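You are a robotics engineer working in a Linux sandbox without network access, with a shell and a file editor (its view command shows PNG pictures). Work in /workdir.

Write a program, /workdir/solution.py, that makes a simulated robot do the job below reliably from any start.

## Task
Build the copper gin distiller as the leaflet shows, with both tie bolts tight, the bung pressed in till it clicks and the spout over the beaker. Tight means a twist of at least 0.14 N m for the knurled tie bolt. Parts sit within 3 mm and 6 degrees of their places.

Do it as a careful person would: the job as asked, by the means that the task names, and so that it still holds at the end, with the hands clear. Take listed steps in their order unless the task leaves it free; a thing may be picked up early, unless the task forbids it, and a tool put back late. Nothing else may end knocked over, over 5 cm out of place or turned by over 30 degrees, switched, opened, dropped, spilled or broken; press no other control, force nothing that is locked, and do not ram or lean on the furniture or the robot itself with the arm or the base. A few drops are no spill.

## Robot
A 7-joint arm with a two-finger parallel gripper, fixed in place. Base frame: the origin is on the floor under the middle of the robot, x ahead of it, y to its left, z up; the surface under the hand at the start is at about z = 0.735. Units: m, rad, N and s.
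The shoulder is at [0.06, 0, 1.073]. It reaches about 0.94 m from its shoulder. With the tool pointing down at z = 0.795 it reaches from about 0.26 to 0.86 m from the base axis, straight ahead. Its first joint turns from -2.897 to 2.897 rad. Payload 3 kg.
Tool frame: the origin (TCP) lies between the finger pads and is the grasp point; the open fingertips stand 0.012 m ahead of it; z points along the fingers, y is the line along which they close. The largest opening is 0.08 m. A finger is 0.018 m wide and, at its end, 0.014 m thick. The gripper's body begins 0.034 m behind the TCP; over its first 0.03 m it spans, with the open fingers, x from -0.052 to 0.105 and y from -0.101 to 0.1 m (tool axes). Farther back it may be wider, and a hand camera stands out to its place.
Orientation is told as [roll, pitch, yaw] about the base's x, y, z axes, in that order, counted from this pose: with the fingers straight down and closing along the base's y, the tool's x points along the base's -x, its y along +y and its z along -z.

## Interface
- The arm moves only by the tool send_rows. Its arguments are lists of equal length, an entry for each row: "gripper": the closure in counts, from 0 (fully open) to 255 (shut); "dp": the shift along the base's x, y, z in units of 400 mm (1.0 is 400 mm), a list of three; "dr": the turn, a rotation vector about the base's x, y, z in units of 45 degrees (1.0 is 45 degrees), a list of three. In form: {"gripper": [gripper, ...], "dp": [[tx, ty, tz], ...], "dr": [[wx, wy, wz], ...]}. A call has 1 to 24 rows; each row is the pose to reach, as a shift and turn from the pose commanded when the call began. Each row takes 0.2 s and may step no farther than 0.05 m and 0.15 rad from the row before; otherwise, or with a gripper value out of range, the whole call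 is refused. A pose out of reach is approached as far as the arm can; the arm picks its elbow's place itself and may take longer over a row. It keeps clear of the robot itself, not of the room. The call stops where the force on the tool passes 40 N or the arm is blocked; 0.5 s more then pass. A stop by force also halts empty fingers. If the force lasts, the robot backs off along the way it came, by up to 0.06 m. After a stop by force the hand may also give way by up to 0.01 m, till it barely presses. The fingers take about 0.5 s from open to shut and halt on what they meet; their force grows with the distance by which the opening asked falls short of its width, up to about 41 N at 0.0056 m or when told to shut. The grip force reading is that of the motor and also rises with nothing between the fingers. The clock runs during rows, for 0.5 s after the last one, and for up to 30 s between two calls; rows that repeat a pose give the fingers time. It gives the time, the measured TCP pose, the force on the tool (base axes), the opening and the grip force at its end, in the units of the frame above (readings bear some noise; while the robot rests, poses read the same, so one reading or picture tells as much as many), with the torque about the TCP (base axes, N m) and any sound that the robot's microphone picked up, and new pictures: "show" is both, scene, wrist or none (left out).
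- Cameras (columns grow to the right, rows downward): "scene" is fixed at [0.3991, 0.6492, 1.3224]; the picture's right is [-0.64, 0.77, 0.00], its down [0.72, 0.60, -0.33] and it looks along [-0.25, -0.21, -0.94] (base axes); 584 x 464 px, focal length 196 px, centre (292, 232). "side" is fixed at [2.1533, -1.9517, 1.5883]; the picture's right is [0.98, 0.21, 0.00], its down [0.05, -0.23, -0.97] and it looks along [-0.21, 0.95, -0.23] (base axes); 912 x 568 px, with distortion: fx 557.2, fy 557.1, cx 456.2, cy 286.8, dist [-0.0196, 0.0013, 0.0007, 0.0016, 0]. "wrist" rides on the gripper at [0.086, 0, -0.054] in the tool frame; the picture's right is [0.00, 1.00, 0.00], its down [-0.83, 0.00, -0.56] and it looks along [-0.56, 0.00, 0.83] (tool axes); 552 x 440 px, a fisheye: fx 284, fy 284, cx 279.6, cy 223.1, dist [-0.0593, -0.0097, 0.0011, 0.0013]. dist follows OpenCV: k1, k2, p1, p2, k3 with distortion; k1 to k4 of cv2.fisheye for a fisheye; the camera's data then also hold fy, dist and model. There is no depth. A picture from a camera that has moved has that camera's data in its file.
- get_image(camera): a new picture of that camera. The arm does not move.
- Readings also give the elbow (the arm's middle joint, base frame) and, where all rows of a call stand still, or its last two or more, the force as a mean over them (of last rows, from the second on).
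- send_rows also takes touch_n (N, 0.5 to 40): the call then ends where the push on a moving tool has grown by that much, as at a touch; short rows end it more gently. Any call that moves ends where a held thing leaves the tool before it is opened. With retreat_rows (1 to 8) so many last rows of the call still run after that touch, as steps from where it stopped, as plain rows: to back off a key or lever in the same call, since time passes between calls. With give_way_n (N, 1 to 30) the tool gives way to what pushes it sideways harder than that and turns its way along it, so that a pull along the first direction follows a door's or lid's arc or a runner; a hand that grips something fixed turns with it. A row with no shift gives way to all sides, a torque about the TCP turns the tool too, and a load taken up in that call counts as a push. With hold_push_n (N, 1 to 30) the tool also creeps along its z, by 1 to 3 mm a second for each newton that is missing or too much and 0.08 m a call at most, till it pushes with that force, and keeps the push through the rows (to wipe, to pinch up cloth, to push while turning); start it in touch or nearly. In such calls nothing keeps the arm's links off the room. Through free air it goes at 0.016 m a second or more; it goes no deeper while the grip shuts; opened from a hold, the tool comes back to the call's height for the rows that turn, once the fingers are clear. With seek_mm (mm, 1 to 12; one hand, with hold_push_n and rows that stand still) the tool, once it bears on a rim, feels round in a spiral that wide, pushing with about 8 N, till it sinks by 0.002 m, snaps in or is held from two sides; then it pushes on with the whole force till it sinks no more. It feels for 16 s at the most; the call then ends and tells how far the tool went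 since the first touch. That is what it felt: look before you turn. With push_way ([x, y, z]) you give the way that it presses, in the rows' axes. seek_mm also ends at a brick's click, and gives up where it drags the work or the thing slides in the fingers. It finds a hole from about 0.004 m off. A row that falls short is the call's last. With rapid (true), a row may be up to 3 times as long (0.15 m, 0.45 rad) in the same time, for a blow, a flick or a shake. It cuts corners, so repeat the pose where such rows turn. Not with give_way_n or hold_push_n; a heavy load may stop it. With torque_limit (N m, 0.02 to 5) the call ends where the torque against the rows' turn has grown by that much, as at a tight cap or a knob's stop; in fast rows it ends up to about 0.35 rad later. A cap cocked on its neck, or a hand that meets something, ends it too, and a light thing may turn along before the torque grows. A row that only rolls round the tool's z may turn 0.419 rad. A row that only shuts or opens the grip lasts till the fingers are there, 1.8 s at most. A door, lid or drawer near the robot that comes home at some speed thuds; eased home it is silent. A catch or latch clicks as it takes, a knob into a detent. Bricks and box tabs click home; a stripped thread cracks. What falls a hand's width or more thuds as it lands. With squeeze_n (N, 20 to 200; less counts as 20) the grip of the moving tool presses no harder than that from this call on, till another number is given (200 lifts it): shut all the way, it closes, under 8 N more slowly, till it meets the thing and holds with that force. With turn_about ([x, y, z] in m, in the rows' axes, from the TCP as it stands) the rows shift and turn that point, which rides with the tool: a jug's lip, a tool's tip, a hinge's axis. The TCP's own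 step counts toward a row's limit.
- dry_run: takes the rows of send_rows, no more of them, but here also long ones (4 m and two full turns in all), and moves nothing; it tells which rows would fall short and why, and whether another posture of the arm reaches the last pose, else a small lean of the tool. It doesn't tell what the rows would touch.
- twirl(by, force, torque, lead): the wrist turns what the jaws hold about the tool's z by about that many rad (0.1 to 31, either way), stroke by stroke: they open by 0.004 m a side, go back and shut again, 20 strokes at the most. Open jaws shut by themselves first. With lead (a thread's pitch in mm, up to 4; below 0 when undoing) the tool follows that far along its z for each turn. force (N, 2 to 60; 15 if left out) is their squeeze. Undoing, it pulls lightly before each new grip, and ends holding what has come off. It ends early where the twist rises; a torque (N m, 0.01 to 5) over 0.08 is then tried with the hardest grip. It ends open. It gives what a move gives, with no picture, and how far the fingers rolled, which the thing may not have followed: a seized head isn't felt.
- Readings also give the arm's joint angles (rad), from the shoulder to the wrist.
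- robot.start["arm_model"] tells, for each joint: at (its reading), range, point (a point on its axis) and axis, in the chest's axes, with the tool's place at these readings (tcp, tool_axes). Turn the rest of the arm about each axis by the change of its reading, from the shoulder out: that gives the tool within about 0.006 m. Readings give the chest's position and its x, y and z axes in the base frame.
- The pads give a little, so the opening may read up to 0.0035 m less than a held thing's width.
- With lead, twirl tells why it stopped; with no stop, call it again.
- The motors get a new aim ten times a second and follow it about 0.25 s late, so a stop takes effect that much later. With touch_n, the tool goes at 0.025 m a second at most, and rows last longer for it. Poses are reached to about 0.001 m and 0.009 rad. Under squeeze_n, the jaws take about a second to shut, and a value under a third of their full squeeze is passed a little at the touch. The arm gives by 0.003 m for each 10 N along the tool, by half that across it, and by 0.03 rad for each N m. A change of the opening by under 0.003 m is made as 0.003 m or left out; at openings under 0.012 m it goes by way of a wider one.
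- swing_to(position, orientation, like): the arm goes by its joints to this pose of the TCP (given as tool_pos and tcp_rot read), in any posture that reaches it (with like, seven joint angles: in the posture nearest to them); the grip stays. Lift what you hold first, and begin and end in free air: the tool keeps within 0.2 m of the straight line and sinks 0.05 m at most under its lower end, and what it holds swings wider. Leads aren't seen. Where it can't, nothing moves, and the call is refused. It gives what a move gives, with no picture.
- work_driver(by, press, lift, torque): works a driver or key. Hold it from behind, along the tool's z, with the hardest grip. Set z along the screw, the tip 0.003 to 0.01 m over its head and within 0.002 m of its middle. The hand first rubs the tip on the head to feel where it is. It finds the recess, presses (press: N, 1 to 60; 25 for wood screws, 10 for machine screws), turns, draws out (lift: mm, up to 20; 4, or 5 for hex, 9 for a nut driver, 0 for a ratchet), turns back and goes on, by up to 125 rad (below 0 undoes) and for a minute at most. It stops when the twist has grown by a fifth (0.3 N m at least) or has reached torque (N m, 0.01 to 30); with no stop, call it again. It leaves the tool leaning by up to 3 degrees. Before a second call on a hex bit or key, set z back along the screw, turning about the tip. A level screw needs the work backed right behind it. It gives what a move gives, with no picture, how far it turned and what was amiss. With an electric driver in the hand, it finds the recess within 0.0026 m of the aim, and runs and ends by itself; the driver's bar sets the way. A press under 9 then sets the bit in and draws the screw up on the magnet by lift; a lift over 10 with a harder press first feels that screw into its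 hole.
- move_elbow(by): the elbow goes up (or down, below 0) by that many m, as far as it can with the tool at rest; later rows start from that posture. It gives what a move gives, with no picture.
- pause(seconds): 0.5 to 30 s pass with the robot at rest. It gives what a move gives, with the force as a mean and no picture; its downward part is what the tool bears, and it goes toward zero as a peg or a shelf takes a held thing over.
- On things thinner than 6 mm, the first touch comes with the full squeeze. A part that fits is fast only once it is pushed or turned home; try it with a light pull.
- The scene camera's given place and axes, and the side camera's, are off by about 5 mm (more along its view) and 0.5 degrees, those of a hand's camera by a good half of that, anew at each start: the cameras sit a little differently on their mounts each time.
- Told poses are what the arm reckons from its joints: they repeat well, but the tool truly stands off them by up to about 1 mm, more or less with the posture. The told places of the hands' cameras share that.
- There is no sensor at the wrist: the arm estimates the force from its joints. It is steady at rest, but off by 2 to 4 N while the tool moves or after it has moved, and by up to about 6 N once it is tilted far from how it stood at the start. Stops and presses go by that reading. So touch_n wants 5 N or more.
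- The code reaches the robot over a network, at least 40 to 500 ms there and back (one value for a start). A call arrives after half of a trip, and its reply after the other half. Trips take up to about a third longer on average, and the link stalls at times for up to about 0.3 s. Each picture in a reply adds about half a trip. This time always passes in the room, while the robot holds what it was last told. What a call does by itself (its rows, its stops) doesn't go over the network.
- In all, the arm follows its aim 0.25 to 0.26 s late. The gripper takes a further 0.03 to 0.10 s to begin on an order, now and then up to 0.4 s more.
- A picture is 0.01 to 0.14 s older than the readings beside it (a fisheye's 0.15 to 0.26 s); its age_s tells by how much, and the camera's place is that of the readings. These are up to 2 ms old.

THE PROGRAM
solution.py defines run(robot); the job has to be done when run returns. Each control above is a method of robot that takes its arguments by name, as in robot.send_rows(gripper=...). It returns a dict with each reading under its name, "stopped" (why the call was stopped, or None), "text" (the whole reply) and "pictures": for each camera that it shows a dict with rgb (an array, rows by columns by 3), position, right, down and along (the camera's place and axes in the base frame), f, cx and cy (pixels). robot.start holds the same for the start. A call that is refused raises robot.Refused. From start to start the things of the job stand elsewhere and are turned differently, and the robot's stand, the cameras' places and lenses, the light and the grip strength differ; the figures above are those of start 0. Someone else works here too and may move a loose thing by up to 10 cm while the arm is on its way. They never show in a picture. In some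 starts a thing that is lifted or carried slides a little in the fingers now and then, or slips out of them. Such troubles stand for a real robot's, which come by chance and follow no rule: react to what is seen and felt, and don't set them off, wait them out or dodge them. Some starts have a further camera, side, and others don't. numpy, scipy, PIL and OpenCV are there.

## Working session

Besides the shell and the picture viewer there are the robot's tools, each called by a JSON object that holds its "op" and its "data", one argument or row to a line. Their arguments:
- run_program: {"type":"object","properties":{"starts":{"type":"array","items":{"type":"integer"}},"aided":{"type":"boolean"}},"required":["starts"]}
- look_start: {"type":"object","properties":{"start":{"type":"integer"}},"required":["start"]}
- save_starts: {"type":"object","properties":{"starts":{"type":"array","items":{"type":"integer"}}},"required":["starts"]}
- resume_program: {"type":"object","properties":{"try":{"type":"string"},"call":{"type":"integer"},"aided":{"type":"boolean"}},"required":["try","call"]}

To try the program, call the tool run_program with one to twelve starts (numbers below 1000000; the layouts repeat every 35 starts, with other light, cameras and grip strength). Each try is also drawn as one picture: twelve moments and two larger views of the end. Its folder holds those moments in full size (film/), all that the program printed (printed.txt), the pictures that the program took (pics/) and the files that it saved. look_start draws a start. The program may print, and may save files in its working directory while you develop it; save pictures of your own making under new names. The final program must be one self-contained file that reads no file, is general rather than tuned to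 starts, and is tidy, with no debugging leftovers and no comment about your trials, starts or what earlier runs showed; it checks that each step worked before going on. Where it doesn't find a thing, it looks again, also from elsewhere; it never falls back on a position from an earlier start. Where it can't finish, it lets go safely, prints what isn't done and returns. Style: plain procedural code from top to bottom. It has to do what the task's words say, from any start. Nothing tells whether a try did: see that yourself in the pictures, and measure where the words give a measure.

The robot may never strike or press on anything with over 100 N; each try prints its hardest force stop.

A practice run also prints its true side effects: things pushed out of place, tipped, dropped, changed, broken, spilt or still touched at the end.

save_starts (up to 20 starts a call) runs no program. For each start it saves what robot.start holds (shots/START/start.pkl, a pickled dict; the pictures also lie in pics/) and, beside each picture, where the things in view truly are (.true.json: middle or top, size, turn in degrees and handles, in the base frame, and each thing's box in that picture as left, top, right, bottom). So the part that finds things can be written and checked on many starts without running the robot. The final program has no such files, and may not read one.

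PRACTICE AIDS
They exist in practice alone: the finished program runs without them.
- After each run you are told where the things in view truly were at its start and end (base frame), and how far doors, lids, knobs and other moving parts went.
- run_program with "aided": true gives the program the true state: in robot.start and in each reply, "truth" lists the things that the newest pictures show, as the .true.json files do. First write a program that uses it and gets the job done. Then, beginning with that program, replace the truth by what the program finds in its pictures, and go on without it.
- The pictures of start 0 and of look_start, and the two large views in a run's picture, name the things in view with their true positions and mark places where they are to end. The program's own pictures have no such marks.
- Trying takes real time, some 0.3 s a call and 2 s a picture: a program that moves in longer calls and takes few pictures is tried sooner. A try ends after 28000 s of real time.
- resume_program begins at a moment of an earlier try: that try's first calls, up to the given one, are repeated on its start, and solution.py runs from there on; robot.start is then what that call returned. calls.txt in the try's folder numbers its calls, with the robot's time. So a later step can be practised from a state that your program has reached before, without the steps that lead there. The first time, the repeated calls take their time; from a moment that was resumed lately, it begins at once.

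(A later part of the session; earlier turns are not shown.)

```bash
cd /workdir/dev; cat v3_vision.py v4_find.py
```

```text
# ---------------------------------------------------------------- pictures

MOUNT = pose([0.0863, 0.0002, -0.0545], np.array([[0, 1, 0], [-0.827, 0, -0.5622], [-0.5622, 0, 0.827]]).T)
STATE = dict(lens=np.eye(4), balance=np.ones(3))


def to_pixels(view, c):
    """Pixels of points that are given in the camera's own axes."""
    radial = np.hypot(c[..., 0], c[..., 1]) + 1e-9
    angle = np.arctan2(radial, c[..., 2])
    k, a2 = view['dist'], angle * angle
    scale = angle * (1 + a2 * (k[0] + a2 * (k[1] + a2 * (k[2] + a2 * k[3])))) / radial
    return np.stack([view['cx'] + view['f'] * scale * c[..., 0], view['cy'] + view['fy'] * scale * c[..., 1]], -1)


def camera(view):
    return view['told'] @ STATE['lens']


def project(view, points):
    return to_pixels(view, carry(inverse(camera(view)), points))


def paint(mask, pixels, value, margin):
    corners = cv2.convexHull(np.round(pixels).astype(np.int32))
    cv2.fillConvexPoly(mask, corners, value)
    cv2.polylines(mask, [corners], True, value, 2 * margin)


def make_view(picture, gap):
    """A wrist picture with its edges, its materials and a mask: 2 for the room, 1 for the fingers, 0 for the rest."""
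    axes = Rotation.from_matrix(np.array([picture['right'], picture['down'], picture['along']]).T).as_matrix()
    view = {key: picture[key] for key in ('f', 'fy', 'cx', 'cy', 'dist')}
    rgb = cv2.GaussianBlur(np.asarray(picture['rgb'], np.float32), (0, 0), 0.6)
    gx, gy = cv2.Sobel(rgb, -1, 1, 0) / 8, cv2.Sobel(rgb, -1, 0, 1) / 8
    doubled = np.stack([(gx * gx - gy * gy).sum(-1), 2 * (gx * gy).sum(-1)], -1)
    size = np.linalg.norm(doubled, axis=-1) + 1e-6
    contrast = np.sqrt(size) / (rgb.mean(-1) + 25)
    crisp = np.maximum(0, contrast - 0.6 * cv2.GaussianBlur(contrast, (0, 0), 2.5) - 0.004)
    view.update(told=pose(picture['position'], axes), gap=gap, rgb=rgb, blur=None,
                edges=doubled * (crisp / (crisp + 0.015) / size)[..., None])
    mask = np.zeros(rgb.shape[:2], np.uint8)
    cv2.circle(mask[:-5, :-5], (round(view['cx']), round(view['cy'])), round(0.93 * view['f']), 2, -1)
    mask[:5], mask[:, :5] = 0, 0
    from_tool = inverse(MOUNT @ STATE['lens'])
    brink = to_pixels(view, np.array([[-1, y, 0.28] for y in np.linspace(-2, 2, 25)]) @ from_tool[:3, :3].T)
    cv2.fillPoly(mask, [np.vstack([brink, brink[::-1] + [0, 400]]).astype(np.int32)], 0)
    fingers = np.full_like(mask, 2)
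    for side in (-1, 1):
        for y0, y1, z0, z1 in ((0, 0.0155, -0.009, 0.012), (0.008, 0.023, -0.02, -0.008), (0.009, 0.028, -0.04, -0.02)):
            corners = lattice([-0.0105, 0.0105], side * (gap / 2 + np.array([y0, y1])), [z0, z1])
            paint(fingers, to_pixels(view, carry(from_tool, corners)), 1, 2)
    view.update(mask=np.minimum(mask, fingers), known=np.full(mask.shape, 9, np.float32))
    sort_colours(view)
    return view


def sort_colours(view):
    hue, saturation, value = cv2.split(cv2.cvtColor((view['rgb'] * STATE['balance']).astype(np.float32), cv2.COLOR_RGB2HSV))
    hue = (hue + 90) % 360 - 90
    vivid = ramp(saturation + 0.0009 * (value - 150), 0.48, 0.6) * ramp(value, 12, 30)
    glare = 0.6 * ramp(view['rgb'].max(-1), 225, 248)
    bright = np.maximum(ramp(value / (cv2.blur(value, (41, 41)) + 1), 1.0, 1.25), ramp(value, 170, 220))
    grey = ramp(saturation, 0.3, 0.15)
    colours = [np.maximum(vivid * ramp(hue, 6, 11) * ramp(hue, 34, 27), glare),
               np.maximum(vivid * ramp(hue, 27, 35) * ramp(hue, 75, 60), glare),
               vivid * ramp(hue, -25, -12) * ramp(hue, 12, 7),
               bright * grey, (0.7 + 0.3 * bright) * grey, 1 - vivid, np.ones_like(hue)]
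    view['colours'] = np.rint(255 * np.stack(colours, -1)).astype(np.uint8)


def pixel_index(view, c):
    """For points in the camera's axes: the flat index of each one's pixel, and the mask value that it needs to be seen."""
    rows, columns = view['mask'].shape
    uv = np.rint(to_pixels(view, c)).astype(np.int32)
    index = np.clip(uv[..., 1], 0, rows - 1) * columns + np.clip(uv[..., 0], 0, columns - 1)
    return index * (c[..., 2] > 0), 1 + (np.abs(c[..., 0]) > view['gap'] / 2 - 0.001)


def in_sight(view, points):
    index, need = pixel_index(view, carry(inverse(camera(view)), points))
    return view['mask'].ravel()[index] >= need


def sample(image, uv):
    return cv2.remap(image, uv.astype(np.float32), None, cv2.INTER_LINEAR)


def inside(shape, points):
    """Which points, given in the shape's axes, lie within its turned bodies."""
    points, out = (1000 * points).astype(np.float32), np.zeros(points.shape[:-1], bool)
    for x, y, low, grid in shape['solids']:
        r = (np.hypot(points[..., 0] - x, points[..., 1] - y) * 4).astype(int)
        z = ((points[..., 2] - low) * 4 + 1).astype(int)
        out |= grid[np.clip(z, 0, len(grid) - 1), np.minimum(r, grid.shape[1] - 1)]
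    return out


def hidden(shape, points, eye):
    """Which points the shape hides from the eye; both are given in the shape's axes."""
    steps = np.cumsum(0.001 + 0.0002 * np.arange(32))
    return inside(shape, points[:, None] + unit(eye - points)[:, None] * steps[:, None]).any(1)


def screened(view, points, screens):
    """Which points lie behind the screens, things that are given as (kind, pose)."""
    out = np.zeros(len(points), bool)
    for kind, T in screens:
        out |= hidden(SHAPES[kind], carry(inverse(T), points), carry(inverse(T), camera(view)[:3, 3]))
    return out


def outline(shape, eye):
    """The edges that a shape shows to an eye, as rows of point, direction and weight."""
    parts, line = [shape['rims']], shape['lines']
    x, y, r, z, slope = shape['flanks'].T
    cosine = (r + slope * (eye[2] - z)) / (np.hypot(eye[0] - x, eye[1] - y) + 1e-9)
    across = unit(np.cross(line[:, 3:6], eye - line[:, :3])) * line[:, 6:]
    for side in (-1, 1):
        a = np.arctan2(eye[1] - y, eye[0] - x) + side * np.arccos(np.clip(cosine, -1, 1))
        along = unit(np.stack([slope * np.cos(a), slope * np.sin(a), np.ones_like(a)], -1))
        parts.append(np.c_[x + r * np.cos(a), y + r * np.sin(a), z, along, np.ones_like(a)][np.abs(cosine) < 0.95])
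        parts.append(np.c_[line[:, :3] + side * across, line[:, 3:6], np.where(line[:, 6] > 0, 1, 0.5)])
    edge = np.vstack(parts)
    edge[:, 6] *= np.linalg.norm(np.cross(edge[:, 3:6], unit(eye - edge[:, :3])), axis=1)
    return edge if shape['clear'] else edge[~hidden(shape, edge[:, :3], eye)]


def sketch(shape, key):
    """A few edge and skin points of a shape as seen from a rounded direction and distance."""
    if key not in shape['sketches']:
        *way, far = np.unravel_index(key, (13, 13, 13, 16))
        eye = shape['middle'] + unit(np.array(way) - 6) * 0.05 * 1.5 ** far
        skin = shape['skin'][(unit(eye - shape['skin'][:, :3]) * shape['skin'][:, 3:6]).sum(1) > 0.3]
        skin = spread(skin[skin[:, 6] != ANY] if (skin[:, 6] != ANY).any() else shape['skin'], 90)
        skin = skin[np.argsort(hidden(shape, skin[:, :3], eye), kind='stable')[:24]]
        edge = outline(shape, eye)
        shape['sketches'][key] = np.vstack([skin, spread(edge, 232) if len(edge) else np.zeros((232, 7))]).astype(np.float32)
    return shape['sketches'][key]


def edge_field(view, blur):
    if view['blur'] != blur:
        field = cv2.GaussianBlur(view['edges'], (0, 0), blur) * np.float32(1 + 0.45 * blur)
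        size = np.maximum(1, cv2.magnitude(*cv2.split(field)))
        view.update(blur=blur, field=(field / size[..., None]).reshape(-1, 2).astype(np.float16))
    return view['field']


def rate(kind, poses, views, slack=0.002, points=48, tint=0.85, screens=()):
    """How well each pose of a part matches the views, 0 to 1, by its edges (within the slack) and its colours."""
    shape = SHAPES[kind]
    sums = np.zeros((5, len(poses)))
    for view in views:
        local = (inverse(camera(view)) @ poses)[:, :3].astype(np.float32)
        centre = local[:, :, :3] @ shape['middle'] + local[:, :, 3]
        distance = np.linalg.norm(centre, axis=1)
        some = np.flatnonzero((centre[:, 2] > 0.55 * distance) & (distance < 0.5 + 3 * np.ptp(shape['hull'][:, 0])))
        if not len(some):
            continue
        blur = float(np.clip(1.5 ** np.round(np.log(slack * view['f'] / distance[some].min()) / np.log(1.5)), 0.45, 8))
        for part in np.array_split(some, len(some) * points // 60000 + 1):
            R, far = local[part, :, :3], distance[part]
            way = np.rint(-6 * (centre[part, None] @ R)[:, 0] / far[:, None]).astype(int) + 6
            keys, which = np.unique(np.ravel_multi_index((*way.T, np.rint(np.log(far / 0.05) / 0.405).astype(int)),
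                                                         (13, 13, 13, 16), mode='clip'), return_inverse=True)
            rows = np.array([sketch(shape, key)[:24 + points] for key in keys])[which]
            c = rows[..., :3] @ R.transpose(0, 2, 1) + local[part, None, :, 3]
            index, need = pixel_index(view, c)
            seen = (view['mask'].ravel()[index] >= need) * (0.3 / far[:, None]) ** 1.5
            if screens:
                seen *= ~screened(view, carry(camera(view), c.reshape(-1, 3)), screens).reshape(seen.shape)
            free = view['known'].ravel()[index] > c[..., 2]
            seen *= 0.4 + 0.6 * free
            colour = view['colours'].reshape(-1, ANY + 1)[index[:, :24], rows[:, :24, 6].astype(int)] * free[:, :24] / 255
            c, along = c[:, 24:], rows[:, 24:, 3:6] @ R.transpose(0, 2, 1)
            shrink = along[..., 2] / (far[:, None].astype(np.float32) + c[..., 2])
            tx, ty = along[..., 0] - shrink * c[..., 0], along[..., 1] - shrink * c[..., 1]
            field = edge_field(view, blur)[index[:, 24:]] * free[:, 24:, None]
            edge = (field[..., 0] * (ty * ty - tx * tx) - 2 * field[..., 1] * tx * ty) / (tx * tx + ty * ty + 1e-9)
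            weight = seen[:, 24:] * rows[:, 24:, 6]
            sums[:4, part] += [(weight * edge).mean(1), weight.mean(1), (seen[:, :24] * colour).mean(1), seen[:, :24].mean(1)]
    return np.maximum(0, sums[0] / (sums[1] + 0.25)) * (1 - tint + tint * sums[2] / (sums[3] + 0.05))


def edge_misses(kind, T, view, reach, screens=()):
    """For the outline of a part at pose T: its points, how far the picture's edges lie beside them (pixels),
    how that changes as a point shifts, and weights."""
    shape, eye = SHAPES[kind], camera(view)[:3, 3]
    edge = outline(shape, carry(inverse(T), eye))
    points = carry(T, edge[:, :3])
    keep = in_sight(view, points) & ~screened(view, points, screens)
    points, edge = points[keep], edge[keep]
    if not len(points):
        return points, np.zeros(0), points, np.zeros(0)
    uv = project(view, points)
    rates = np.stack([(project(view, points + 1e-5 * axis) - uv) / 1e-5 for axis in np.eye(3)], -1)
    tangent = unit((rates @ (edge[:, 3:6] @ T[:3, :3].T)[..., None])[..., 0])
    normal = tangent[:, ::-1] * [1, -1]
    steps = np.arange(-reach - 1.5, reach + 1.51, 0.5)
    across = uv[:, None] + normal[:, None] * steps[:, None]
    colours = sum(sample(view['rgb'], across + k * tangent[:, None]) for k in (-1.2, 0, 1.2)) / 3
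    rise, steps = np.linalg.norm(colours[:, 4:] - colours[:, :-4], axis=-1), steps[2:-2]
    contrast = rise / (colours[:, 2:-2].mean(-1) + 25)
    peak = (rise[:, 1:-1] >= rise[:, :-2]) & (rise[:, 1:-1] > rise[:, 2:])
    merit = peak * np.sqrt(contrast[:, 1:-1]) * np.exp(-0.5 * (steps[1:-1] / (0.7 * reach)) ** 2)
    k, n = merit.argmax(1) + 1, np.arange(len(uv))
    a, b, c = rise[n, k - 1], rise[n, k], rise[n, k + 1]
    miss = steps[k] + 0.25 * np.clip((a - c) / np.minimum(a - 2 * b + c, -1e-6), -1, 1)
    weight = edge[:, 6] * (merit.max(1) > 0) * ramp(contrast[n, k], 0.03, 0.2) / (1 + (miss / (0.35 * reach)) ** 2) ** 2
    return points, miss, (normal[:, None] @ rates)[:, 0], weight


def fit(kind, T, views, freedom=(0.005, 0.005, 0.003, 0.2, 0.2, 0.2), reaches=(4, 3, 3, 2, 2, 2), screens=(), lens=False):
    """The pose near T whose outline lies best on the views' edges. Freedom is how far it may shift and turn
    (six sizes, or a matrix with such moves as its columns). With lens, the camera's seat on the hand is fitted too."""
    moves = np.diag(freedom) if np.ndim(freedom) == 1 else np.asarray(freedom)
    seat = np.array([0.004] * 3 + [0.006] * 3) * lens
    total = np.zeros(moves.shape[1] + 6)
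    for reach in reaches:
        H, g, centre = np.eye(len(total)), -total, carry(T, SHAPES[kind]['middle'])
        for view in views:
            points, miss, rates, weight = edge_misses(kind, T, view, reach, screens)
            eye = camera(view)
            J = np.hstack([np.hstack([rates, np.cross(points - centre, rates)]) @ moves,
                           -seat * np.hstack([rates @ eye[:3, :3], np.cross(points - eye[:3, 3], rates) @ eye[:3, :3]])])
            H, g = H + 0.4 * (J.T * weight) @ J, g + 0.4 * (J.T * weight) @ miss
        step = np.linalg.solve(H, g)
        total, change = total + step, moves @ step[:-6]
        T = pose(centre + change[:3], turn(change[3:])) @ shifted(T, -centre)
        STATE['lens'] = STATE['lens'] @ pose(seat[:3] * step[-6:-3], turn(seat[3:] * step[-3:]))
    return T


# ---------------------------------------------------------------- finding things

THINGS = []


def ground(points):
    """The height of the table, the mat, its pads, the still's board or its boiler under points."""
    x, y, _ = np.moveaxis(carry(inverse(STATE['mat']), points), -1, 0)
    level = np.full(x.shape, -MAT_HEIGHT)
    for (x0, x1, y0, y1), height in ((MAT, 0), (BOARD, BOARD_HEIGHT)):
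        level[(x > x0) & (x < x1) & (y > y0) & (y < y1)] = height
    for px, py, radius, height in [(*pad, PAD_RADIUS, PAD_HEIGHT) for pad in PADS] + [(0, 0, BOILER_RADIUS, BOILER_HEIGHT)]:
        level[np.hypot(x - px, y - py) < radius] = height
    return STATE['mat'][2, 3] + level


def height_over_ground(poses, points):
    """For each pose, how high over the ground the lowest of the points is that ride with it."""
    points = (poses[:, :3, :3] @ points.T + poses[:, :3, 3:]).transpose(0, 2, 1)
    return (points[..., 2] - ground(points)).min(1)


def table_spots(step):
    spots = carry(STATE['mat'], lattice(np.arange(-0.52, 0.57, step), np.arange(TABLE_FRONT, 0.22, step), [0]))
    return np.c_[spots[:, :2], ground(spots)]


def resting(kind, spots, rotations):
    """Poses of a part in the rotations, with its middle over the spots and its lowest point as high as they are."""
    shape = SHAPES[kind]
    shifts = -rotations @ shape['middle']
    shifts[..., 2] = -(rotations[..., 2, :] @ shape['hull'].T).min(-1)
    return pose(spots + shifts, rotations).reshape(-1, 4, 4)


def size_of(kind):
    return np.linalg.norm(SHAPES[kind]['hull'] - SHAPES[kind]['middle'], axis=1).max()


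def middle(kind, T):
    return T[..., :3, :3] @ SHAPES[kind]['middle'] + T[..., :3, 3]


def peaks(kind, poses, scores, count, apart=0.015):
    """The best few poses that lie apart from each other."""
    places, scores, best = middle(kind, poses)[:, :2], scores.copy(), []
    while len(best) < count and scores.max() > 0.01:
        best.append(poses[scores.argmax()])
        scores[np.linalg.norm(places - places[scores.argmax()], axis=1) < apart] = 0
    return best


def judge(kind, T, views, tint=0.85, screens=()):
    return float(rate(kind, T[None], views, 0.0005, 232, tint, screens)[0])


def cover(view, things):
    """Note how far off the view shows known things, so that a search skips what is not well in front of them,
    and blank the long edges of mat and table, between which anything would seem to lie."""
    view['known'][:] = 9
    pieces = [carry(inverse(camera(view)) @ thing['T'], piece) for thing in things for piece in SHAPES[thing['kind']]['pieces']]
    pieces = [c[c[:, 2] > 0.3 * np.linalg.norm(c, axis=1)] for c in pieces]
    for distance, c in sorted([(c[:, 2].min(), c) for c in pieces if len(c)], key=lambda entry: -entry[0]):
        paint(view['known'], to_pixels(view, c), float(distance) - 0.04, 2)
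    for y, z, x0, x1 in ((MAT[2], -0.003, *MAT[:2]), (MAT[3], 0, *MAT[:2]), (TABLE_FRONT, -MAT_HEIGHT, -0.7, 0.6)):
        c = carry(inverse(camera(view)) @ STATE['mat'], lattice(np.linspace(x0, x1, 90), [y], [z]))
        line = to_pixels(view, c[c[:, 2] > 0.3 * np.linalg.norm(c, axis=1)])
        cv2.polylines(view['mask'], [np.round(line).astype(np.int32)], False, 0, 7)


def find_base(views, level):
    """The still's base, from pictures taken high over the table, and how well it matches."""
    spots = lattice(np.arange(-0.3, 0.95, 0.008), np.arange(-0.9, 0.9, 0.008), [level])
    spots = spots[np.abs(np.hypot(spots[:, 0], spots[:, 1]) - 0.6) < 0.32]
    found = []
    for T in peaks('base', pose(spots), rate('base', pose(spots), views, 0.005), 4, 0.05):
        near = T[:3, 3] + lattice(*[np.arange(-0.012, 0.013, 0.004)] * 2, [0])
        poses = pose(near[:, None], turn_z(np.radians(np.arange(0, 360, 5)))).reshape(-1, 4, 4)
        T = fit('base', poses[rate('base', poses, views, 0.003, 120).argmax()], views, (0.01, 0.01, 0.005, 0, 0, 0.1))
        found.append((judge('base', T, views), T))
    return max(found, key=lambda entry: entry[0], default=(0, None))


def calibrate(T, views):
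    """Fit the base and the camera's true seat on the hand to close pictures from all round."""
    rows, offsets = [np.diag([0.02] * 3 + [0.1] * 3)], [np.zeros(6)]
    for view in views:
        steps = lattice(*[np.arange(-0.012, 0.0121, 0.0015)] * 2, [-0.006, 0, 0.006]) @ camera(view)[:3, :3].T
        seen = shifted(T, steps)[rate('base', shifted(T, steps), [view], 0.001, 200).argmax()]
        seen = fit('base', seen, [view], (0.005, 0.005, 0.005, 0, 0, 0.05))
        rows.append(np.hstack([np.eye(3), -camera(view)[:3, :3]]))
        offsets.append(seen[:3, 3] - T[:3, 3])
    change = np.linalg.lstsq(np.vstack(rows), np.concatenate(offsets), rcond=None)[0]
    STATE['lens'] = STATE['lens'] @ pose(change[3:])
    return fit('base', shifted(T, change[:3]), views, (0.01, 0.01, 0.01, 0, 0, 0.05), (4, 4, 3, 3, 2, 2, 2, 2), lens=True)


def balance_white(views):
    spots = carry(STATE['mat'], lattice(np.linspace(*MAT[:2], 40), np.linspace(MAT[2], -0.09, 10), [0]))
    grey = np.median(np.vstack([sample(view['rgb'], project(view, spots)[None])[0][in_sight(view, spots)] for view in views]), 0)
    STATE['balance'] = grey.mean() / grey
    for view in views:
        sort_colours(view)


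def find_scenery(kind, views, angles):
    """Something large that stands on the table round the mat, or None."""
    B = STATE['mat']
    spots = lattice(np.arange(-0.75, 0.7, 0.01), np.arange(-0.3, 0.45, 0.01), [-MAT_HEIGHT])
    spots = spots[(spots[:, 0] < MAT[0]) | (spots[:, 0] > MAT[1]) | (spots[:, 1] > MAT[3])]
    poses = B @ pose(spots[:, None], turn_z(np.array(angles))).reshape(-1, 4, 4)
    found = [fit(kind, T, views, (0.01, 0.01, 0, 0, 0, 0.1), (8, 6, 4, 3, 2))
             for T in peaks(kind, poses, rate(kind, poses, views, 0.006), 4)]
    return max([(judge(kind, T, views), T) for T in found], key=lambda entry: entry[0], default=(0, None))


def holder_of(kind, T):
    """The point about which a part pivots if it stands in one of its holders, else None."""
    for spot in HOLDERS.get(kind, ()):
        if T[2, 2] > 0.97 and np.linalg.norm(carry(T, spot[2] * UP) - carry(STATE['mat'], spot)) < 0.014:
            return carry(STATE['mat'], spot)
    return None


def in_holders(kind):
    return [STATE['mat'] @ pose([x, y, 0]) for x, y, _ in HOLDERS.get(kind, ())]


def freedom_of(kind, T, shift=0.005, tilt=0.15):
    """The moves that a fit may make: round parts are not turned about their axis, and a part in a holder pivots in it."""
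    moves, pivot = np.zeros((6, 6)), holder_of(kind, T)
    moves[:3, :3], moves[3:, 3:] = shift * np.eye(3), tilt * T[:3, :3] * [1, 1, kind not in ROUND]
    if pivot is not None:
        moves = moves * [0.1, 0.1, 0.3, 0.15 if kind == 'bolt' else 0.6, 0.15, 0.1]
        moves[:3, 3:] = np.cross(moves[3:, 3:].T, middle(kind, T) - pivot).T
    return moves


def nearest(views, point):
    return sorted([view for view in views if in_sight(view, point[None])[0]],
                  key=lambda view: np.linalg.norm(camera(view)[:3, 3] - point))[:5]


def search(kind, views, spots, rotations, count):
    """The likeliest rough poses of a part that rests on one of the spots in one of the rotations."""
    scores = np.array([rate(kind, resting(kind, spots, R), views, 0.0025, 36) for R in rotations])
    best = np.argsort(-scores.max(0))[:2000]
    return peaks(kind, resting(kind, spots[best], rotations[scores.argmax(0)[best]]), scores.max(0)[best], count)


def headings(kind, tilt, spin):
    """The rotations of a part that lies so tilted and turned, all round in steps that suit its size."""
    count = 1 if kind in ROUND and tilt % 180 == 0 else int(size_of(kind) * 1000)
    return turn_z(np.arange(count) * 2 * np.pi / count) @ turn([np.radians(tilt), 0, 0]) @ turn_z(np.radians(spin))


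def scatter(kind, T, moves, count):
    """Poses strewn round T within about three times the moves, and how far off each one is."""
    centre = middle(kind, T)
    draws = np.random.default_rng(0).normal(size=(count, moves.shape[1])) * np.linspace(0, 1.8, count)[:, None] ** 0.5
    changes = draws @ moves.T
    return pose(centre + changes[:, :3], turn(changes[:, 3:])) @ shifted(T, -centre), (draws ** 2).sum(1)


def close_in(kind, T, views, screens=()):
    """The best match of a part, however it is tilted, near a rough pose, and its score. Near the ground it rests on that."""
    views, hull = nearest(views, middle(kind, T)), spread(SHAPES[kind]['hull'][::-1], 200)
    grounded = height_over_ground(T[None], hull)[0] < 0.012
    if kind in ('head', 'condenser'):
        steps = np.arange(-0.008, 0.0081, 0.004)
        poses = (T @ pose(lattice(steps, steps, [0])[:, None], turn_z(np.radians(np.arange(0, 360, 8))))).reshape(-1, 4, 4)
        T = poses[rate(kind, poses, views, 0.002, 160).argmax()]
    for scale in (1, 0.6, 0.3):
        poses = scatter(kind, T, freedom_of(kind, T, 0.003 * scale, min(0.2, 0.008 / size_of(kind)) * scale), 1500)[0]
        poses[:, 2, 3] -= grounded * height_over_ground(poses, hull)
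        T = poses[rate(kind, poses, views, 0.0025 * scale, 100).argmax()]
    T = fit(kind, T, views, freedom_of(kind, T, 0.002, 0.1), (3, 2, 2, 2), screens)
    return judge(kind, T, views, screens=screens), T


def refit(kind, T, views, moves, screens=(), bonus=1.04):
    """The best match of a part within about three times the moves from pose T, and its score by edges alone.
    The match nearest to T gets the bonus."""
    poses, offsets = scatter(kind, T, moves, 2500)
    scores = rate(kind, poses, views, 0.0012, 100, 0) - 0.002 * offsets
    found = [fit(kind, start, views, moves * 0.5, (4, 3, 2, 2, 2), screens) for start in (T, *poses[np.argsort(-scores)[:9:3]])]
    scores = np.array([judge(kind, match, views, 0, screens) for match in found])
    best = (scores * [bonus, 1, 1, 1]).argmax()
    return scores[best], found[best]
```

```bash
cd /workdir/dev; cat m1_arm.py m2_plan.py
```

```text
# ---------------------------------------------------------------- the arm

ARM = {}


def learn_arm(start):
    model = start['arm_model']
    chest = pose(start['chest position'], np.array(start['chest axes']).T)
    tool = pose(model['tcp'], Rotation.from_matrix(np.array(model['tool_axes']).T).as_matrix())
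    ARM.update(at=np.array(model['at']), limits=np.array(model['range']), tool=chest @ tool,
               points=carry(chest, model['point']), axes=unit(model['axis']) @ chest[:3, :3].T)


def arm_frames(q):
    """For rows of joint angles: the tool's poses, and the points and axes of the joints."""
    spins = turn((ARM['axes'] * (q - ARM['at'])[..., None]).reshape(-1, 3)).reshape(-1, 7, 3, 3)
    T = np.tile(np.eye(4), (len(q), 1, 1))
    points, axes = np.zeros((2, len(q), 7, 3))
    for i, point in enumerate(ARM['points']):
        points[:, i], axes[:, i] = T[:, :3, :3] @ point + T[:, :3, 3], T[:, :3, :3] @ ARM['axes'][i]
        T[:, :3, :3] = T[:, :3, :3] @ spins[:, i]
        T[:, :3, 3] = points[:, i] - T[:, :3, :3] @ point
    return T @ ARM['tool'], points, axes


def postures(goals, near=None):
    """Elbow-up joint angles for tool poses, and how awkward each is (infinite where it is out of reach)."""
    goals = np.asarray(goals)
    bearing = np.arctan2(goals[:, 1, 3], goals[:, 0, 3] - ARM['points'][0, 0])
    roll = wrap(bearing - np.arctan2(-goals[:, 0, 1], goals[:, 1, 1]) + 0.785) - 0.785
    q = np.tile([0, 0.3, 0.05, 2.0, 0, 0.9, 0], (len(goals), 1))
    q[:, 0], q[:, 6] = bearing, roll
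    if near is not None:
        q[:] = near
    rest, stiff = q * (near is not None), np.array([0, 0, 0.006, 0, 0.001, 0, 0])
    low, high = ARM['limits'][:, 0] + [0.1, 0.1, 0.1, 0.4, 0.1, 0.1, 0.1], ARM['limits'][:, 1] - 0.06
    for _ in range(40):
        tools, points, axes = arm_frames(q)
        twist = Rotation.from_matrix(goals[:, :3, :3] @ tools[:, :3, :3].transpose(0, 2, 1)).as_rotvec()
        miss = np.hstack([goals[:, :3, 3] - tools[:, :3, 3], 0.3 * twist])
        J = np.concatenate([np.cross(axes, tools[:, None, :3, 3] - points), 0.3 * axes], 2)
        excess = np.clip(q, low, high) - q
        damping = 3e-4 + stiff ** 2 + (excess != 0)
        pull = (J @ miss[..., None])[..., 0] + stiff ** 2 * (rest - q) + excess
        step = np.linalg.solve(J @ J.transpose(0, 2, 1) + damping[:, None] * np.eye(7), pull[..., None])[..., 0]
        q += step / np.maximum(1, np.abs(step).max(1, keepdims=True) / 0.35)
    cramped = np.maximum(0, 0.2 - np.minimum(q - low, high - q))
    awkward = 1.5 * q[:, 2] ** 2 + 0.3 * q[:, 4] ** 2 + 12 * (cramped ** 2).sum(1)
    return q, np.where(np.linalg.norm(miss, axis=1) < 0.001, awkward, np.inf)


def note(reply):
    rotation = Rotation.from_euler('xyz', reply['tcp_rot']).as_matrix() @ DOWNWARD
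    STATE.update(tool=pose(reply['tool_pos'], rotation), gap=reply['finger_gap'], q=np.array(reply['joint angles']))
    return reply


def counts(opening):
    return int(np.clip(round(255 * (1 - opening / 0.08)), 0, 255))


def follow(robot, path, **options):
    """Take the tool through a row of poses; the last reply tells whether something stopped it."""
    for poses in np.array_split(path, (len(path) + 19) // 20):
        shifts = poses[:, :3, 3] - STATE['tool'][:3, 3]
        twists = Rotation.from_matrix(poses[:, :3, :3] @ STATE['tool'][:3, :3].T).as_rotvec()
        reply = note(robot.send_rows(gripper=[STATE['grip']] * len(poses), dp=(shifts / 0.4).tolist(),
                                     dr=(twists / (np.pi / 4)).tolist(), **options))
        if reply['stopped'] or 'out of reach' in reply['text']:
            return {**reply, 'stopped': reply['stopped'] or 'out of reach'}
    return reply


def move(robot, goal, stride=0.04, rest=0, **options):
    """Take the tool straight to the goal, by rows of that stride, and let it rest there for some more."""
    start = STATE['tool']
    shift, twist = goal[:3, 3] - start[:3, 3], Rotation.from_matrix(goal[:3, :3] @ start[:3, :3].T).as_rotvec()
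    rows = int(max(np.linalg.norm(shift) / stride, np.linalg.norm(twist) / min(0.13, 15 * stride))) + 1
    shares = np.minimum(1, np.arange(1, rows + rest + 1) / rows)[:, None]
    return follow(robot, pose(start[:3, 3] + shares * shift, turn(shares * twist) @ start[:3, :3]), **options)


def set_jaws(robot, opening, rows=1, **options):
    STATE['grip'] = counts(opening)
    return note(robot.send_rows(gripper=[STATE['grip']] * rows, dp=[[0, 0, 0]] * rows, dr=[[0, 0, 0]] * rows, **options))


def swing(robot, goal, q):
    """Go by the joints to a pose, in the posture nearest to q; False if the robot refuses."""
    angles = Rotation.from_matrix(goal[:3, :3] @ DOWNWARD).as_euler('xyz')
    try:
        return not note(robot.swing_to(position=goal[:3, 3].tolist(), orientation=angles.tolist(), like=q.tolist()))['stopped']
    except robot.Refused:
        return False


def snap(robot):
    return make_view(robot.get_image(camera='wrist')['pictures']['wrist'], STATE['gap'])


def leaning(yaw, lean):
    """The tool's axes when it is turned by yaw and leans about its closing line, the fingers away from the camera."""
    return turn_z(yaw) @ turn(np.multiply.outer(lean, [0.0, -1.0, 0.0])) @ DOWNWARD


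# ---------------------------------------------------------------- keeping clear

HAND = np.array([[(-0.025, -0.104, -0.17), (0.025, 0.104, -0.034)], [(-0.033, -0.07, -0.17), (0.033, 0.07, -0.05)],
                 [(-0.052, -0.025, -0.1), (0.106, 0.025, -0.036)], [(-0.047, -0.047, -0.29), (0.047, 0.047, -0.09)]])
FINGER = np.array([[(-0.01, 0, -0.012), (0.01, 0.0145, 0.012)], [(-0.0105, 0, -0.024), (0.0105, 0.022, -0.008)],
                   [(-0.0105, 0, -0.036), (0.0105, 0.028, -0.02)]])
MARGIN = 0.025


def thin(points, cell):
    points = points[np.argsort(-points[:, 2])]
    return points[np.unique(np.floor(points / cell).astype(int) @ [1, 2000, 4000000], return_index=True)[1]]


def cloud(things):
    return np.vstack([carry(thing['T'], SHAPES[thing['kind']]['hull']) for thing in things])


def others(*left_out):
    return [thing for thing in THINGS if not any(thing is other for other in left_out)]


def box_distance(boxes, tools, points):
    """For each tool pose, the distance from boxes in its axes (and their mirror images) to the nearest point."""
    out = np.ones(len(tools))
    for some in np.array_split(np.arange(len(tools)), len(tools) * len(points) // 200000 + 1):
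        local = (tools[some, :3, :3].transpose(0, 2, 1) @ (points.T - tools[some, :3, 3:])).astype(np.float32)
        local[:, 1] = np.abs(local[:, 1])
        for low, high in boxes[..., None].astype(np.float32):
            beyond = np.maximum(np.maximum(low - local, local - high), 0)
            out[some] = np.minimum(out[some], np.sqrt((beyond * beyond).sum(1).min(1, initial=1)))
    return out


def corners(boxes):
    points = np.vstack([lattice(*box.T) for box in boxes])
    return np.vstack([points, points * [1, -1, 1]])


def hand_room(tools, opening, points):
    """For tool poses: how far the fingers stay from the points and from the ground, and the hand from both."""
    fingers, centre = FINGER + [0, opening / 2, 0], tools[:, :3, 3].mean(0)
    far = np.linalg.norm(points - centre, axis=1) - np.linalg.norm(tools[:, :3, 3] - centre, axis=1).max()
    return (box_distance(fingers, tools, thin(points[far < 0.09], 0.003)), height_over_ground(tools, corners(fingers)),
            np.minimum(box_distance(HAND, tools, thin(points[far < 0.31], 0.007)), height_over_ground(tools, corners(HAND))))


def arm_room(q, tree):
    """For rows of joint angles: how far the forearm, which bulges to one side, stays from things and from the ground."""
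    _, joints, axes = arm_frames(q)
    forearm = np.linspace(joints[:, 3], joints[:, 5], 7, axis=1)
    balls = np.concatenate([forearm, forearm[:, 3:] + 0.06 * axes[:, 5:6]], 1)
    return np.minimum(tree.query(balls)[0], balls[..., 2] - STATE['mat'][2, 3]).min(1) - 0.07


def room_at(q, held=None, cruising=True):
    """For rows of joint angles, the least room that arm, hand and a held thing have. Cruising, they also keep
    over the height of tall parts whose place isn't known."""
    points, tools = thin(cloud(others(held)), 0.007), arm_frames(q)[0]
    tree = cKDTree(points)
    fingers, tips, hand = hand_room(tools, STATE['gap'], points)
    floor = 0.175 * bool(cruising and {'bolt', 'condenser'} & set(missing()))
    room = [arm_room(q, tree), fingers, tips - floor, hand]
    if held:
        load = thin(carry(held['hold'], SHAPES[held['kind']]['hull']), 0.008)
        places = (tools[:, :3, :3] @ load.T + tools[:, :3, 3:]).transpose(0, 2, 1)
        room += [height_over_ground(tools, load) - floor, tree.query(places, distance_upper_bound=0.05)[0].min(1)]
    return np.min(room, 0)


def perches(T, held):
    """Ways up from T into free air, one for each height, that swerve in or out as far as the arm and things nearby
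    need: each as its poses and the joint angles at its top."""
    cells = np.array([(level, side) for level in range(14) for side in range(-8, 9) if abs(side) <= level])
    goals = shifted(T, cells @ [0.03 * UP, 0.018 * unit((T[:3, 3] - ARM['points'][0]) * [1, 1, 0])])
    q, cost = postures(goals)
    room = room_at(q, held, False)
    cost = 0.3 * cost + 5 * ramp(room, 0.015, 0) ** 2 + np.where((room > 0.005) | (cells[:, 1] == 0), 0, np.inf)
    ways, best = {0: (0, [0])}, [[0]]
    for level in range(1, 14):
        ways = {side: min((total + cost[k] + 0.12 * abs(side - below), way + [k])
                          for below, (total, way) in ways.items() if abs(side - below) <= 1)
                for k, (height, side) in enumerate(cells) if height == level}
        best += [way for total, way in [min(ways.values())] if np.isfinite(total)]
    tops = [way[-1] for way in best]
    return [(goals[way], q[way[-1]]) for way, room in zip(best, room_at(q[tops], held)) if room > MARGIN]


def travel(robot, goal, held=None):
    """Bring the tool to the goal, as low over the things in between as is safe. False if it did not get there."""
    routes = [(up, down, q1) for (up, _), (down, q1) in product(perches(STATE['tool'], held), perches(goal, held))]
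    tops = np.array([(up[-1, 2, 3], down[-1, 2, 3]) for up, down, _ in routes]).reshape(-1, 2)
    for k in np.argsort(tops.max(1) + 0.4 * tops.sum(1)):
        up, down, q1 = routes[k]
        q = np.linspace(postures(up[-1:], STATE['q'])[0][0], q1, 400)
        tools = arm_frames(q)[0]
        strides = np.maximum(np.linalg.norm(np.diff(tools[:, :3, 3], axis=0), axis=1) / 0.038,
                             np.linalg.norm(np.diff(tools[:, :3, :3], axis=0), axis=(1, 2)) / 0.17)
        rows = np.r_[np.flatnonzero(np.diff(np.cumsum(strides).astype(int))), -1]
        if all(room_at(some, held).min() > MARGIN for some in (q[rows[::-3]], np.linspace(q[0], q1, 2 * len(rows) + 1))):
            break
    else:
        return False
    if len(up) > 1 and follow(robot, up[1:])['stopped']:
        return False
    for some in np.array_split(rows, (len(rows) + 13) // 14):
        if follow(robot, tools[some])['stopped']:
            return False
        planned = q[some[-1]]
        if np.abs(STATE['q'] - planned).max() > 0.4 and room_at(np.linspace(STATE['q'], planned, 9), held).min() > 0.015:
            swing(robot, STATE['tool'], planned)
    return not follow(robot, np.vstack([down[::-1], [goal, goal]]))['stopped']


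# ---------------------------------------------------------------- choosing a grip

# Where a part can be gripped: its width there, the height of the fingertips on it, and how far off its axis (mm).
GRIPS = dict(beaker=[(42, 34), (42, 43), (42, 12)], thermometer=[(30, 23), (30, 26)], bung=[(22.8, 13.5), (22.8, 9)],
             plate=[(10.5, 15), (58, 0)], cap=[(22, 2.5), (22, 5), (22, -2)], glass=[(55, 10), (55, 18), (55, 2)],
             chamber=[(58, 20), (58, 28), (58, 8)], basket=[(44, 20), (44, 6)], head=[(20.6, 32.5), (58, 0)], bolt=[(22, 157.5), (22, 152)],
             condenser=[(20.6, 161), (38, 132), (38, 85)], pipe=[(11.8, 42), (11.8, 15.5, -62.5), (11.8, 15.5, 62.5)])
UNSTEADY = ('thermometer', 'bolt', 'condenser', 'pipe')
SPARE, STANDOFF, LEANS = 0.011, 0.07, np.radians(np.arange(-75, 56, 5))


def backed(tools, distance):
    return shifted(tools, -distance * tools[..., :3, 2])


def grip_on(tips, lean, yaw):
    """The tool in a part's axes: astride its axis, leaning, with the fingertips' lowest corner at the given height."""
    R = leaning(yaw, lean)
    lowest = (lattice([-0.01, 0.01], [0], [-0.009, 0.012]) @ R[2]).min()
    pad = R @ [-0.004 * np.clip(2 * R[2, 0], -1, 1), 0, 0.006]
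    return pose([-pad[0], -pad[1], tips - lowest], R)


def strain(tools, clear_of, openings, points):
    """What speaks against tool poses: little room there or on the way in, and an awkward arm."""
    cost = np.where(height_over_ground(tools, corners(HAND)) > 0.004, 0, np.inf)
    clear_of = np.broadcast_to(clear_of, (len(tools), 3))
    for opening in np.unique(openings):
        for share in (0, 0.3, 0.65):
            live = np.flatnonzero(np.isfinite(cost) & (openings == opening))
            if len(live):
                fingers, tips, hand = hand_room(shifted(tools[live], share * clear_of[live]), opening, points)
                tight = 4 * ramp(fingers, 0.009, 0) ** 2 + 4 * ramp(hand, 0.022, 0) ** 2 + 2 * ramp(tips, 0.002, 0) ** 2
                cost[live] = np.maximum(cost[live], np.where((fingers > 0.0005) & (tips > 0.0005) & (hand > 0.004), tight, np.inf))
    for share in (0, 1):
        live = np.flatnonzero(np.isfinite(cost))
        if len(live):
            q, awkward = postures(shifted(tools[live], share * clear_of[live]))
            cost[live] += 0.5 * awkward + np.where(arm_room(q, cKDTree(thin(points, 0.01))) > 0.01, 0, np.inf)
    return cost


def clear_of_itself(kind, grips, widths, spare):
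    """Which grips, with the fingers open by so much more on each side, leave the part itself untouched."""
    own = thin(SHAPES[kind]['hull'], 0.003)
    clear = box_distance(HAND, grips, own) > 0.006
    for width in np.unique(widths):
        clear[widths == width] &= box_distance(FINGER + [0, width / 2 + spare, 0], grips[widths == width], own) > 0
    return clear


def ways_to_take(thing, points, sides):
    """Grips on a thing, a row for each place and lean with a column for each side: the tool's poses in the thing's axes,
    the widths, and what speaks against each."""
    kind, T = thing['kind'], thing['T']
    level = np.arctan2(T[2, 1], T[2, 0]) if kind in ROUND else 0
    yaws, grips, widths, cost = level + np.arange(sides) * 2 * np.pi / sides, [], [], []
    for rank, (width, tips, *aside) in enumerate(GRIPS[kind]):
        for lean, shallow in lattice(np.radians(np.arange(-170, 181, 10 if sides < 30 else 5)), [0, 0.004][:1 + int(T[2, 2] < 0.8)]):
            row = shifted(backed(pose(rotation=turn_z(yaws)) @ grip_on(tips / 1000, lean, 0), shallow), [sum(aside) / 1000, 0, 0])
            dislike = 1.5 * np.arccos(np.clip(-(T @ row)[:, 2, 2], -1, 1)) ** 2 + 0.12 * rank + 150 * shallow
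            dislike += 0.3 * lean ** 2 + 2 * (abs(width - GRIPS[kind][0][0]) > 1 or len(aside))
            if kind == 'pipe':
                dislike[np.arange(sides) % (sides // 2) != sides // 4 * len(aside)] = np.inf
            grips, widths, cost = grips + [row], widths + [[width / 1000] * sides], cost + [dislike]
    grips, widths, cost = np.array(grips), np.array(widths), np.array(cost)
    cost[(T @ grips)[..., 2, 2] > -0.3] = np.inf
    cost += 40 * np.linalg.norm((middle(kind, T) - (T @ grips)[..., :3, 3])[..., :2], axis=-1) * (T[2, 2] < 0.8)
    live = np.isfinite(cost)
    cost[live] += np.where(clear_of_itself(kind, grips[live], widths[live], 0.0022), 0, np.inf)
    live = np.isfinite(cost)
    picks = T @ grips[live]
    cost[live] += strain(picks, -STANDOFF * picks[:, :3, 2], widths[live] + SPARE, points)
    return grips, widths, cost


def choose_grip(thing, seat):
    """The best grip with which a thing can be taken and seated, as (cost, tool in the thing's axes, width)."""
    kind, points = thing['kind'], cloud(others(thing))
    for sides in (24, 72):
        grips, widths, taking = ways_to_take(thing, points, sides)
        live, giving = np.isfinite(taking).any(1), np.full(taking.shape, np.inf)
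        places = (seat @ grips[live]).reshape(-1, 4, 4)
        giving[live] = strain(places, 0.05 * UP, widths[live].ravel() + 0.008, points).reshape(-1, sides)
        turns = range(0, sides, 1 if kind in ROUND else sides if kind == 'condenser' else sides // 2)
        cost = taking + np.min([np.roll(giving, k, 1) for k in turns], 0)
        if cost.min() < 7:
            break
    best = np.unravel_index(cost.argmin(), cost.shape)
    return cost[best], grips[best], widths[best]


def nips(thing):
    """Lines through a thing, as it lies, that are about level and meet its skin squarely at both ends: rows of their
    middles, headings, slopes and lengths."""
    skin, T = SHAPES[thing['kind']]['skin'], thing['T']
    skin = skin[np.abs(skin[:, 3:6] @ T[2, :3]) < 0.56]
    places, normals = carry(T, skin[:, :3]), skin[:, 3:6] @ T[:3, :3].T
    i, j = np.nonzero(normals @ normals.T < -0.95)
    spans, ways = places[i] - places[j], unit(normals[i] - normals[j])
    ways = unit(ways * np.where(np.abs(ways[:, 2:]) < 0.35, [1, 1, 0], 1))
    widths = (spans * ways).sum(1)
    found = np.c_[(places[i] + places[j]) / 2, np.arctan2(ways[:, 1], ways[:, 0]), np.arcsin(ways[:, 2]), np.round(widths * 500) / 500]
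    found = found[(widths > 0.004) & (widths < 0.062) & (np.linalg.norm(spans - ways * widths[:, None], axis=1) < 0.0035)]
    return found[np.unique(np.round(found / [0.006, 0.006, 0.006, 0.25, 0.5, 0.01]), axis=0, return_index=True)[1]]


def releases(kind, holds):
    """For a part's poses in the tool (rows) and the hand's leans (columns): how far it would drop when let go as low as the
    hand can get, and what speaks against that. It should end upright, or else on its side, but not upside down again."""
    ups, hull = leaning(0, LEANS)[:, 2], spread(SHAPES[kind]['hull'][::-1], 100)
    part = (ups @ holds[:, :3, :3] @ hull.T).min(-1) + holds[:, :3, 3] @ ups.T
    fall = np.maximum(0, part - np.minimum((ups @ corners(HAND).T).min(1) - 0.008, (ups @ corners(FINGER).T).min(1) - 0.003))
    tilt = angle_between(holds[:, None, :3, 2], ups)
    ill = np.where((tilt > 0.06) & (kind in UNSTEADY) | (kind == 'bolt'), 2.5 + np.abs(tilt - 1.4), tilt)
    return fall, 100 * fall + 3 * ill + 15 * np.maximum(0, tilt - (1.2 if kind in ('plate', 'head') else 1.65)) + LEANS ** 2


def choose_pinch(thing, *ignored):
    """The best grip with which a thing can at least be moved, and turned toward upright: as from choose_grip."""
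    kind, T, lines = thing['kind'], thing['T'], nips(thing)
    if not len(lines):
        return np.inf, None, 0
    ways = lattice(np.radians([-55, -45, -35, -20, 0, 15, 25, 35]), [0, -0.006, 0.006], [0.002, 0.006, 0.01])
    lines = spread(lines, 250) if len(lines) > 250 else lines
    (*places, yaws, slopes, widths), (leans, asides, depths) = np.repeat(lines, len(ways), 0).T, np.tile(ways, (len(lines), 1)).T
    R = turn_z(yaws - np.pi / 2) @ turn(np.outer(slopes, [1, 0, 0])) @ leaning(0, leans)
    tools = pose(np.transpose(places), R) @ pose(np.c_[asides, 0 * asides, -depths])
    grips = inverse(T) @ tools
    cost = 40 * np.linalg.norm((middle(kind, T) - tools[:, :3, 3])[:, :2], axis=1) + leans ** 2 + 8 * slopes ** 2
    cost += np.where(clear_of_itself(kind, grips, widths, 0.0045), 3e4 * asides ** 2 + 2e4 * depths ** 2, np.inf)
    live = np.isfinite(cost)
    cost[live] += releases(kind, inverse(grips[live]))[1].min(1)
    cost[live] += strain(tools[live], -STANDOFF * tools[live, :3, 2], widths[live] + SPARE, cloud(others(thing, *ignored)))
    return cost.min(), grips[cost.argmin()], widths[cost.argmin()]


def choose_release(thing):
    """The tool's pose for putting the held part on a free place of the mat, turned as well as the hand can, and so that it
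    won't roll off; None if there is none."""
    kind, points = thing['kind'], cloud(others(thing))
    spots = carry(STATE['mat'], lattice(np.arange(-0.3, 0.41, 0.035), np.arange(-0.16, -0.05, 0.035), [0]))
    room = np.minimum(cKDTree(points[:, :2]).query(spots[:, :2])[0], size_of(kind) + 0.09)
    far = np.abs(np.linalg.norm(spots[:, :2], axis=1) - 0.56)
    spots = spots[np.argsort(0.03 * np.linalg.norm(spots - STATE['tool'][:3, 3], axis=1) + 0.15 * far - room)[:16:2]]
    (falls,), (ills,) = releases(kind, thing['hold'][None])
    which, yaws, leans = lattice(range(len(spots)), range(0, 360, 30), range(len(LEANS))).T
    rotations = leaning(heading(STATE['mat']) + np.radians(yaws), LEANS[leans]) @ thing['hold'][:3, :3]
    tools = resting(kind, spots[which] + (0.001 + falls[leans, None]) * UP, rotations) @ inverse(thing['hold'])
    cost = ills[leans] + np.cos(np.radians(yaws)) ** 2 + 0.1 * which + strain(tools, 0.05 * UP, thing['width'] + 0.008, points)
    return tools[cost.argmin()] if np.isfinite(cost.min()) else None
```

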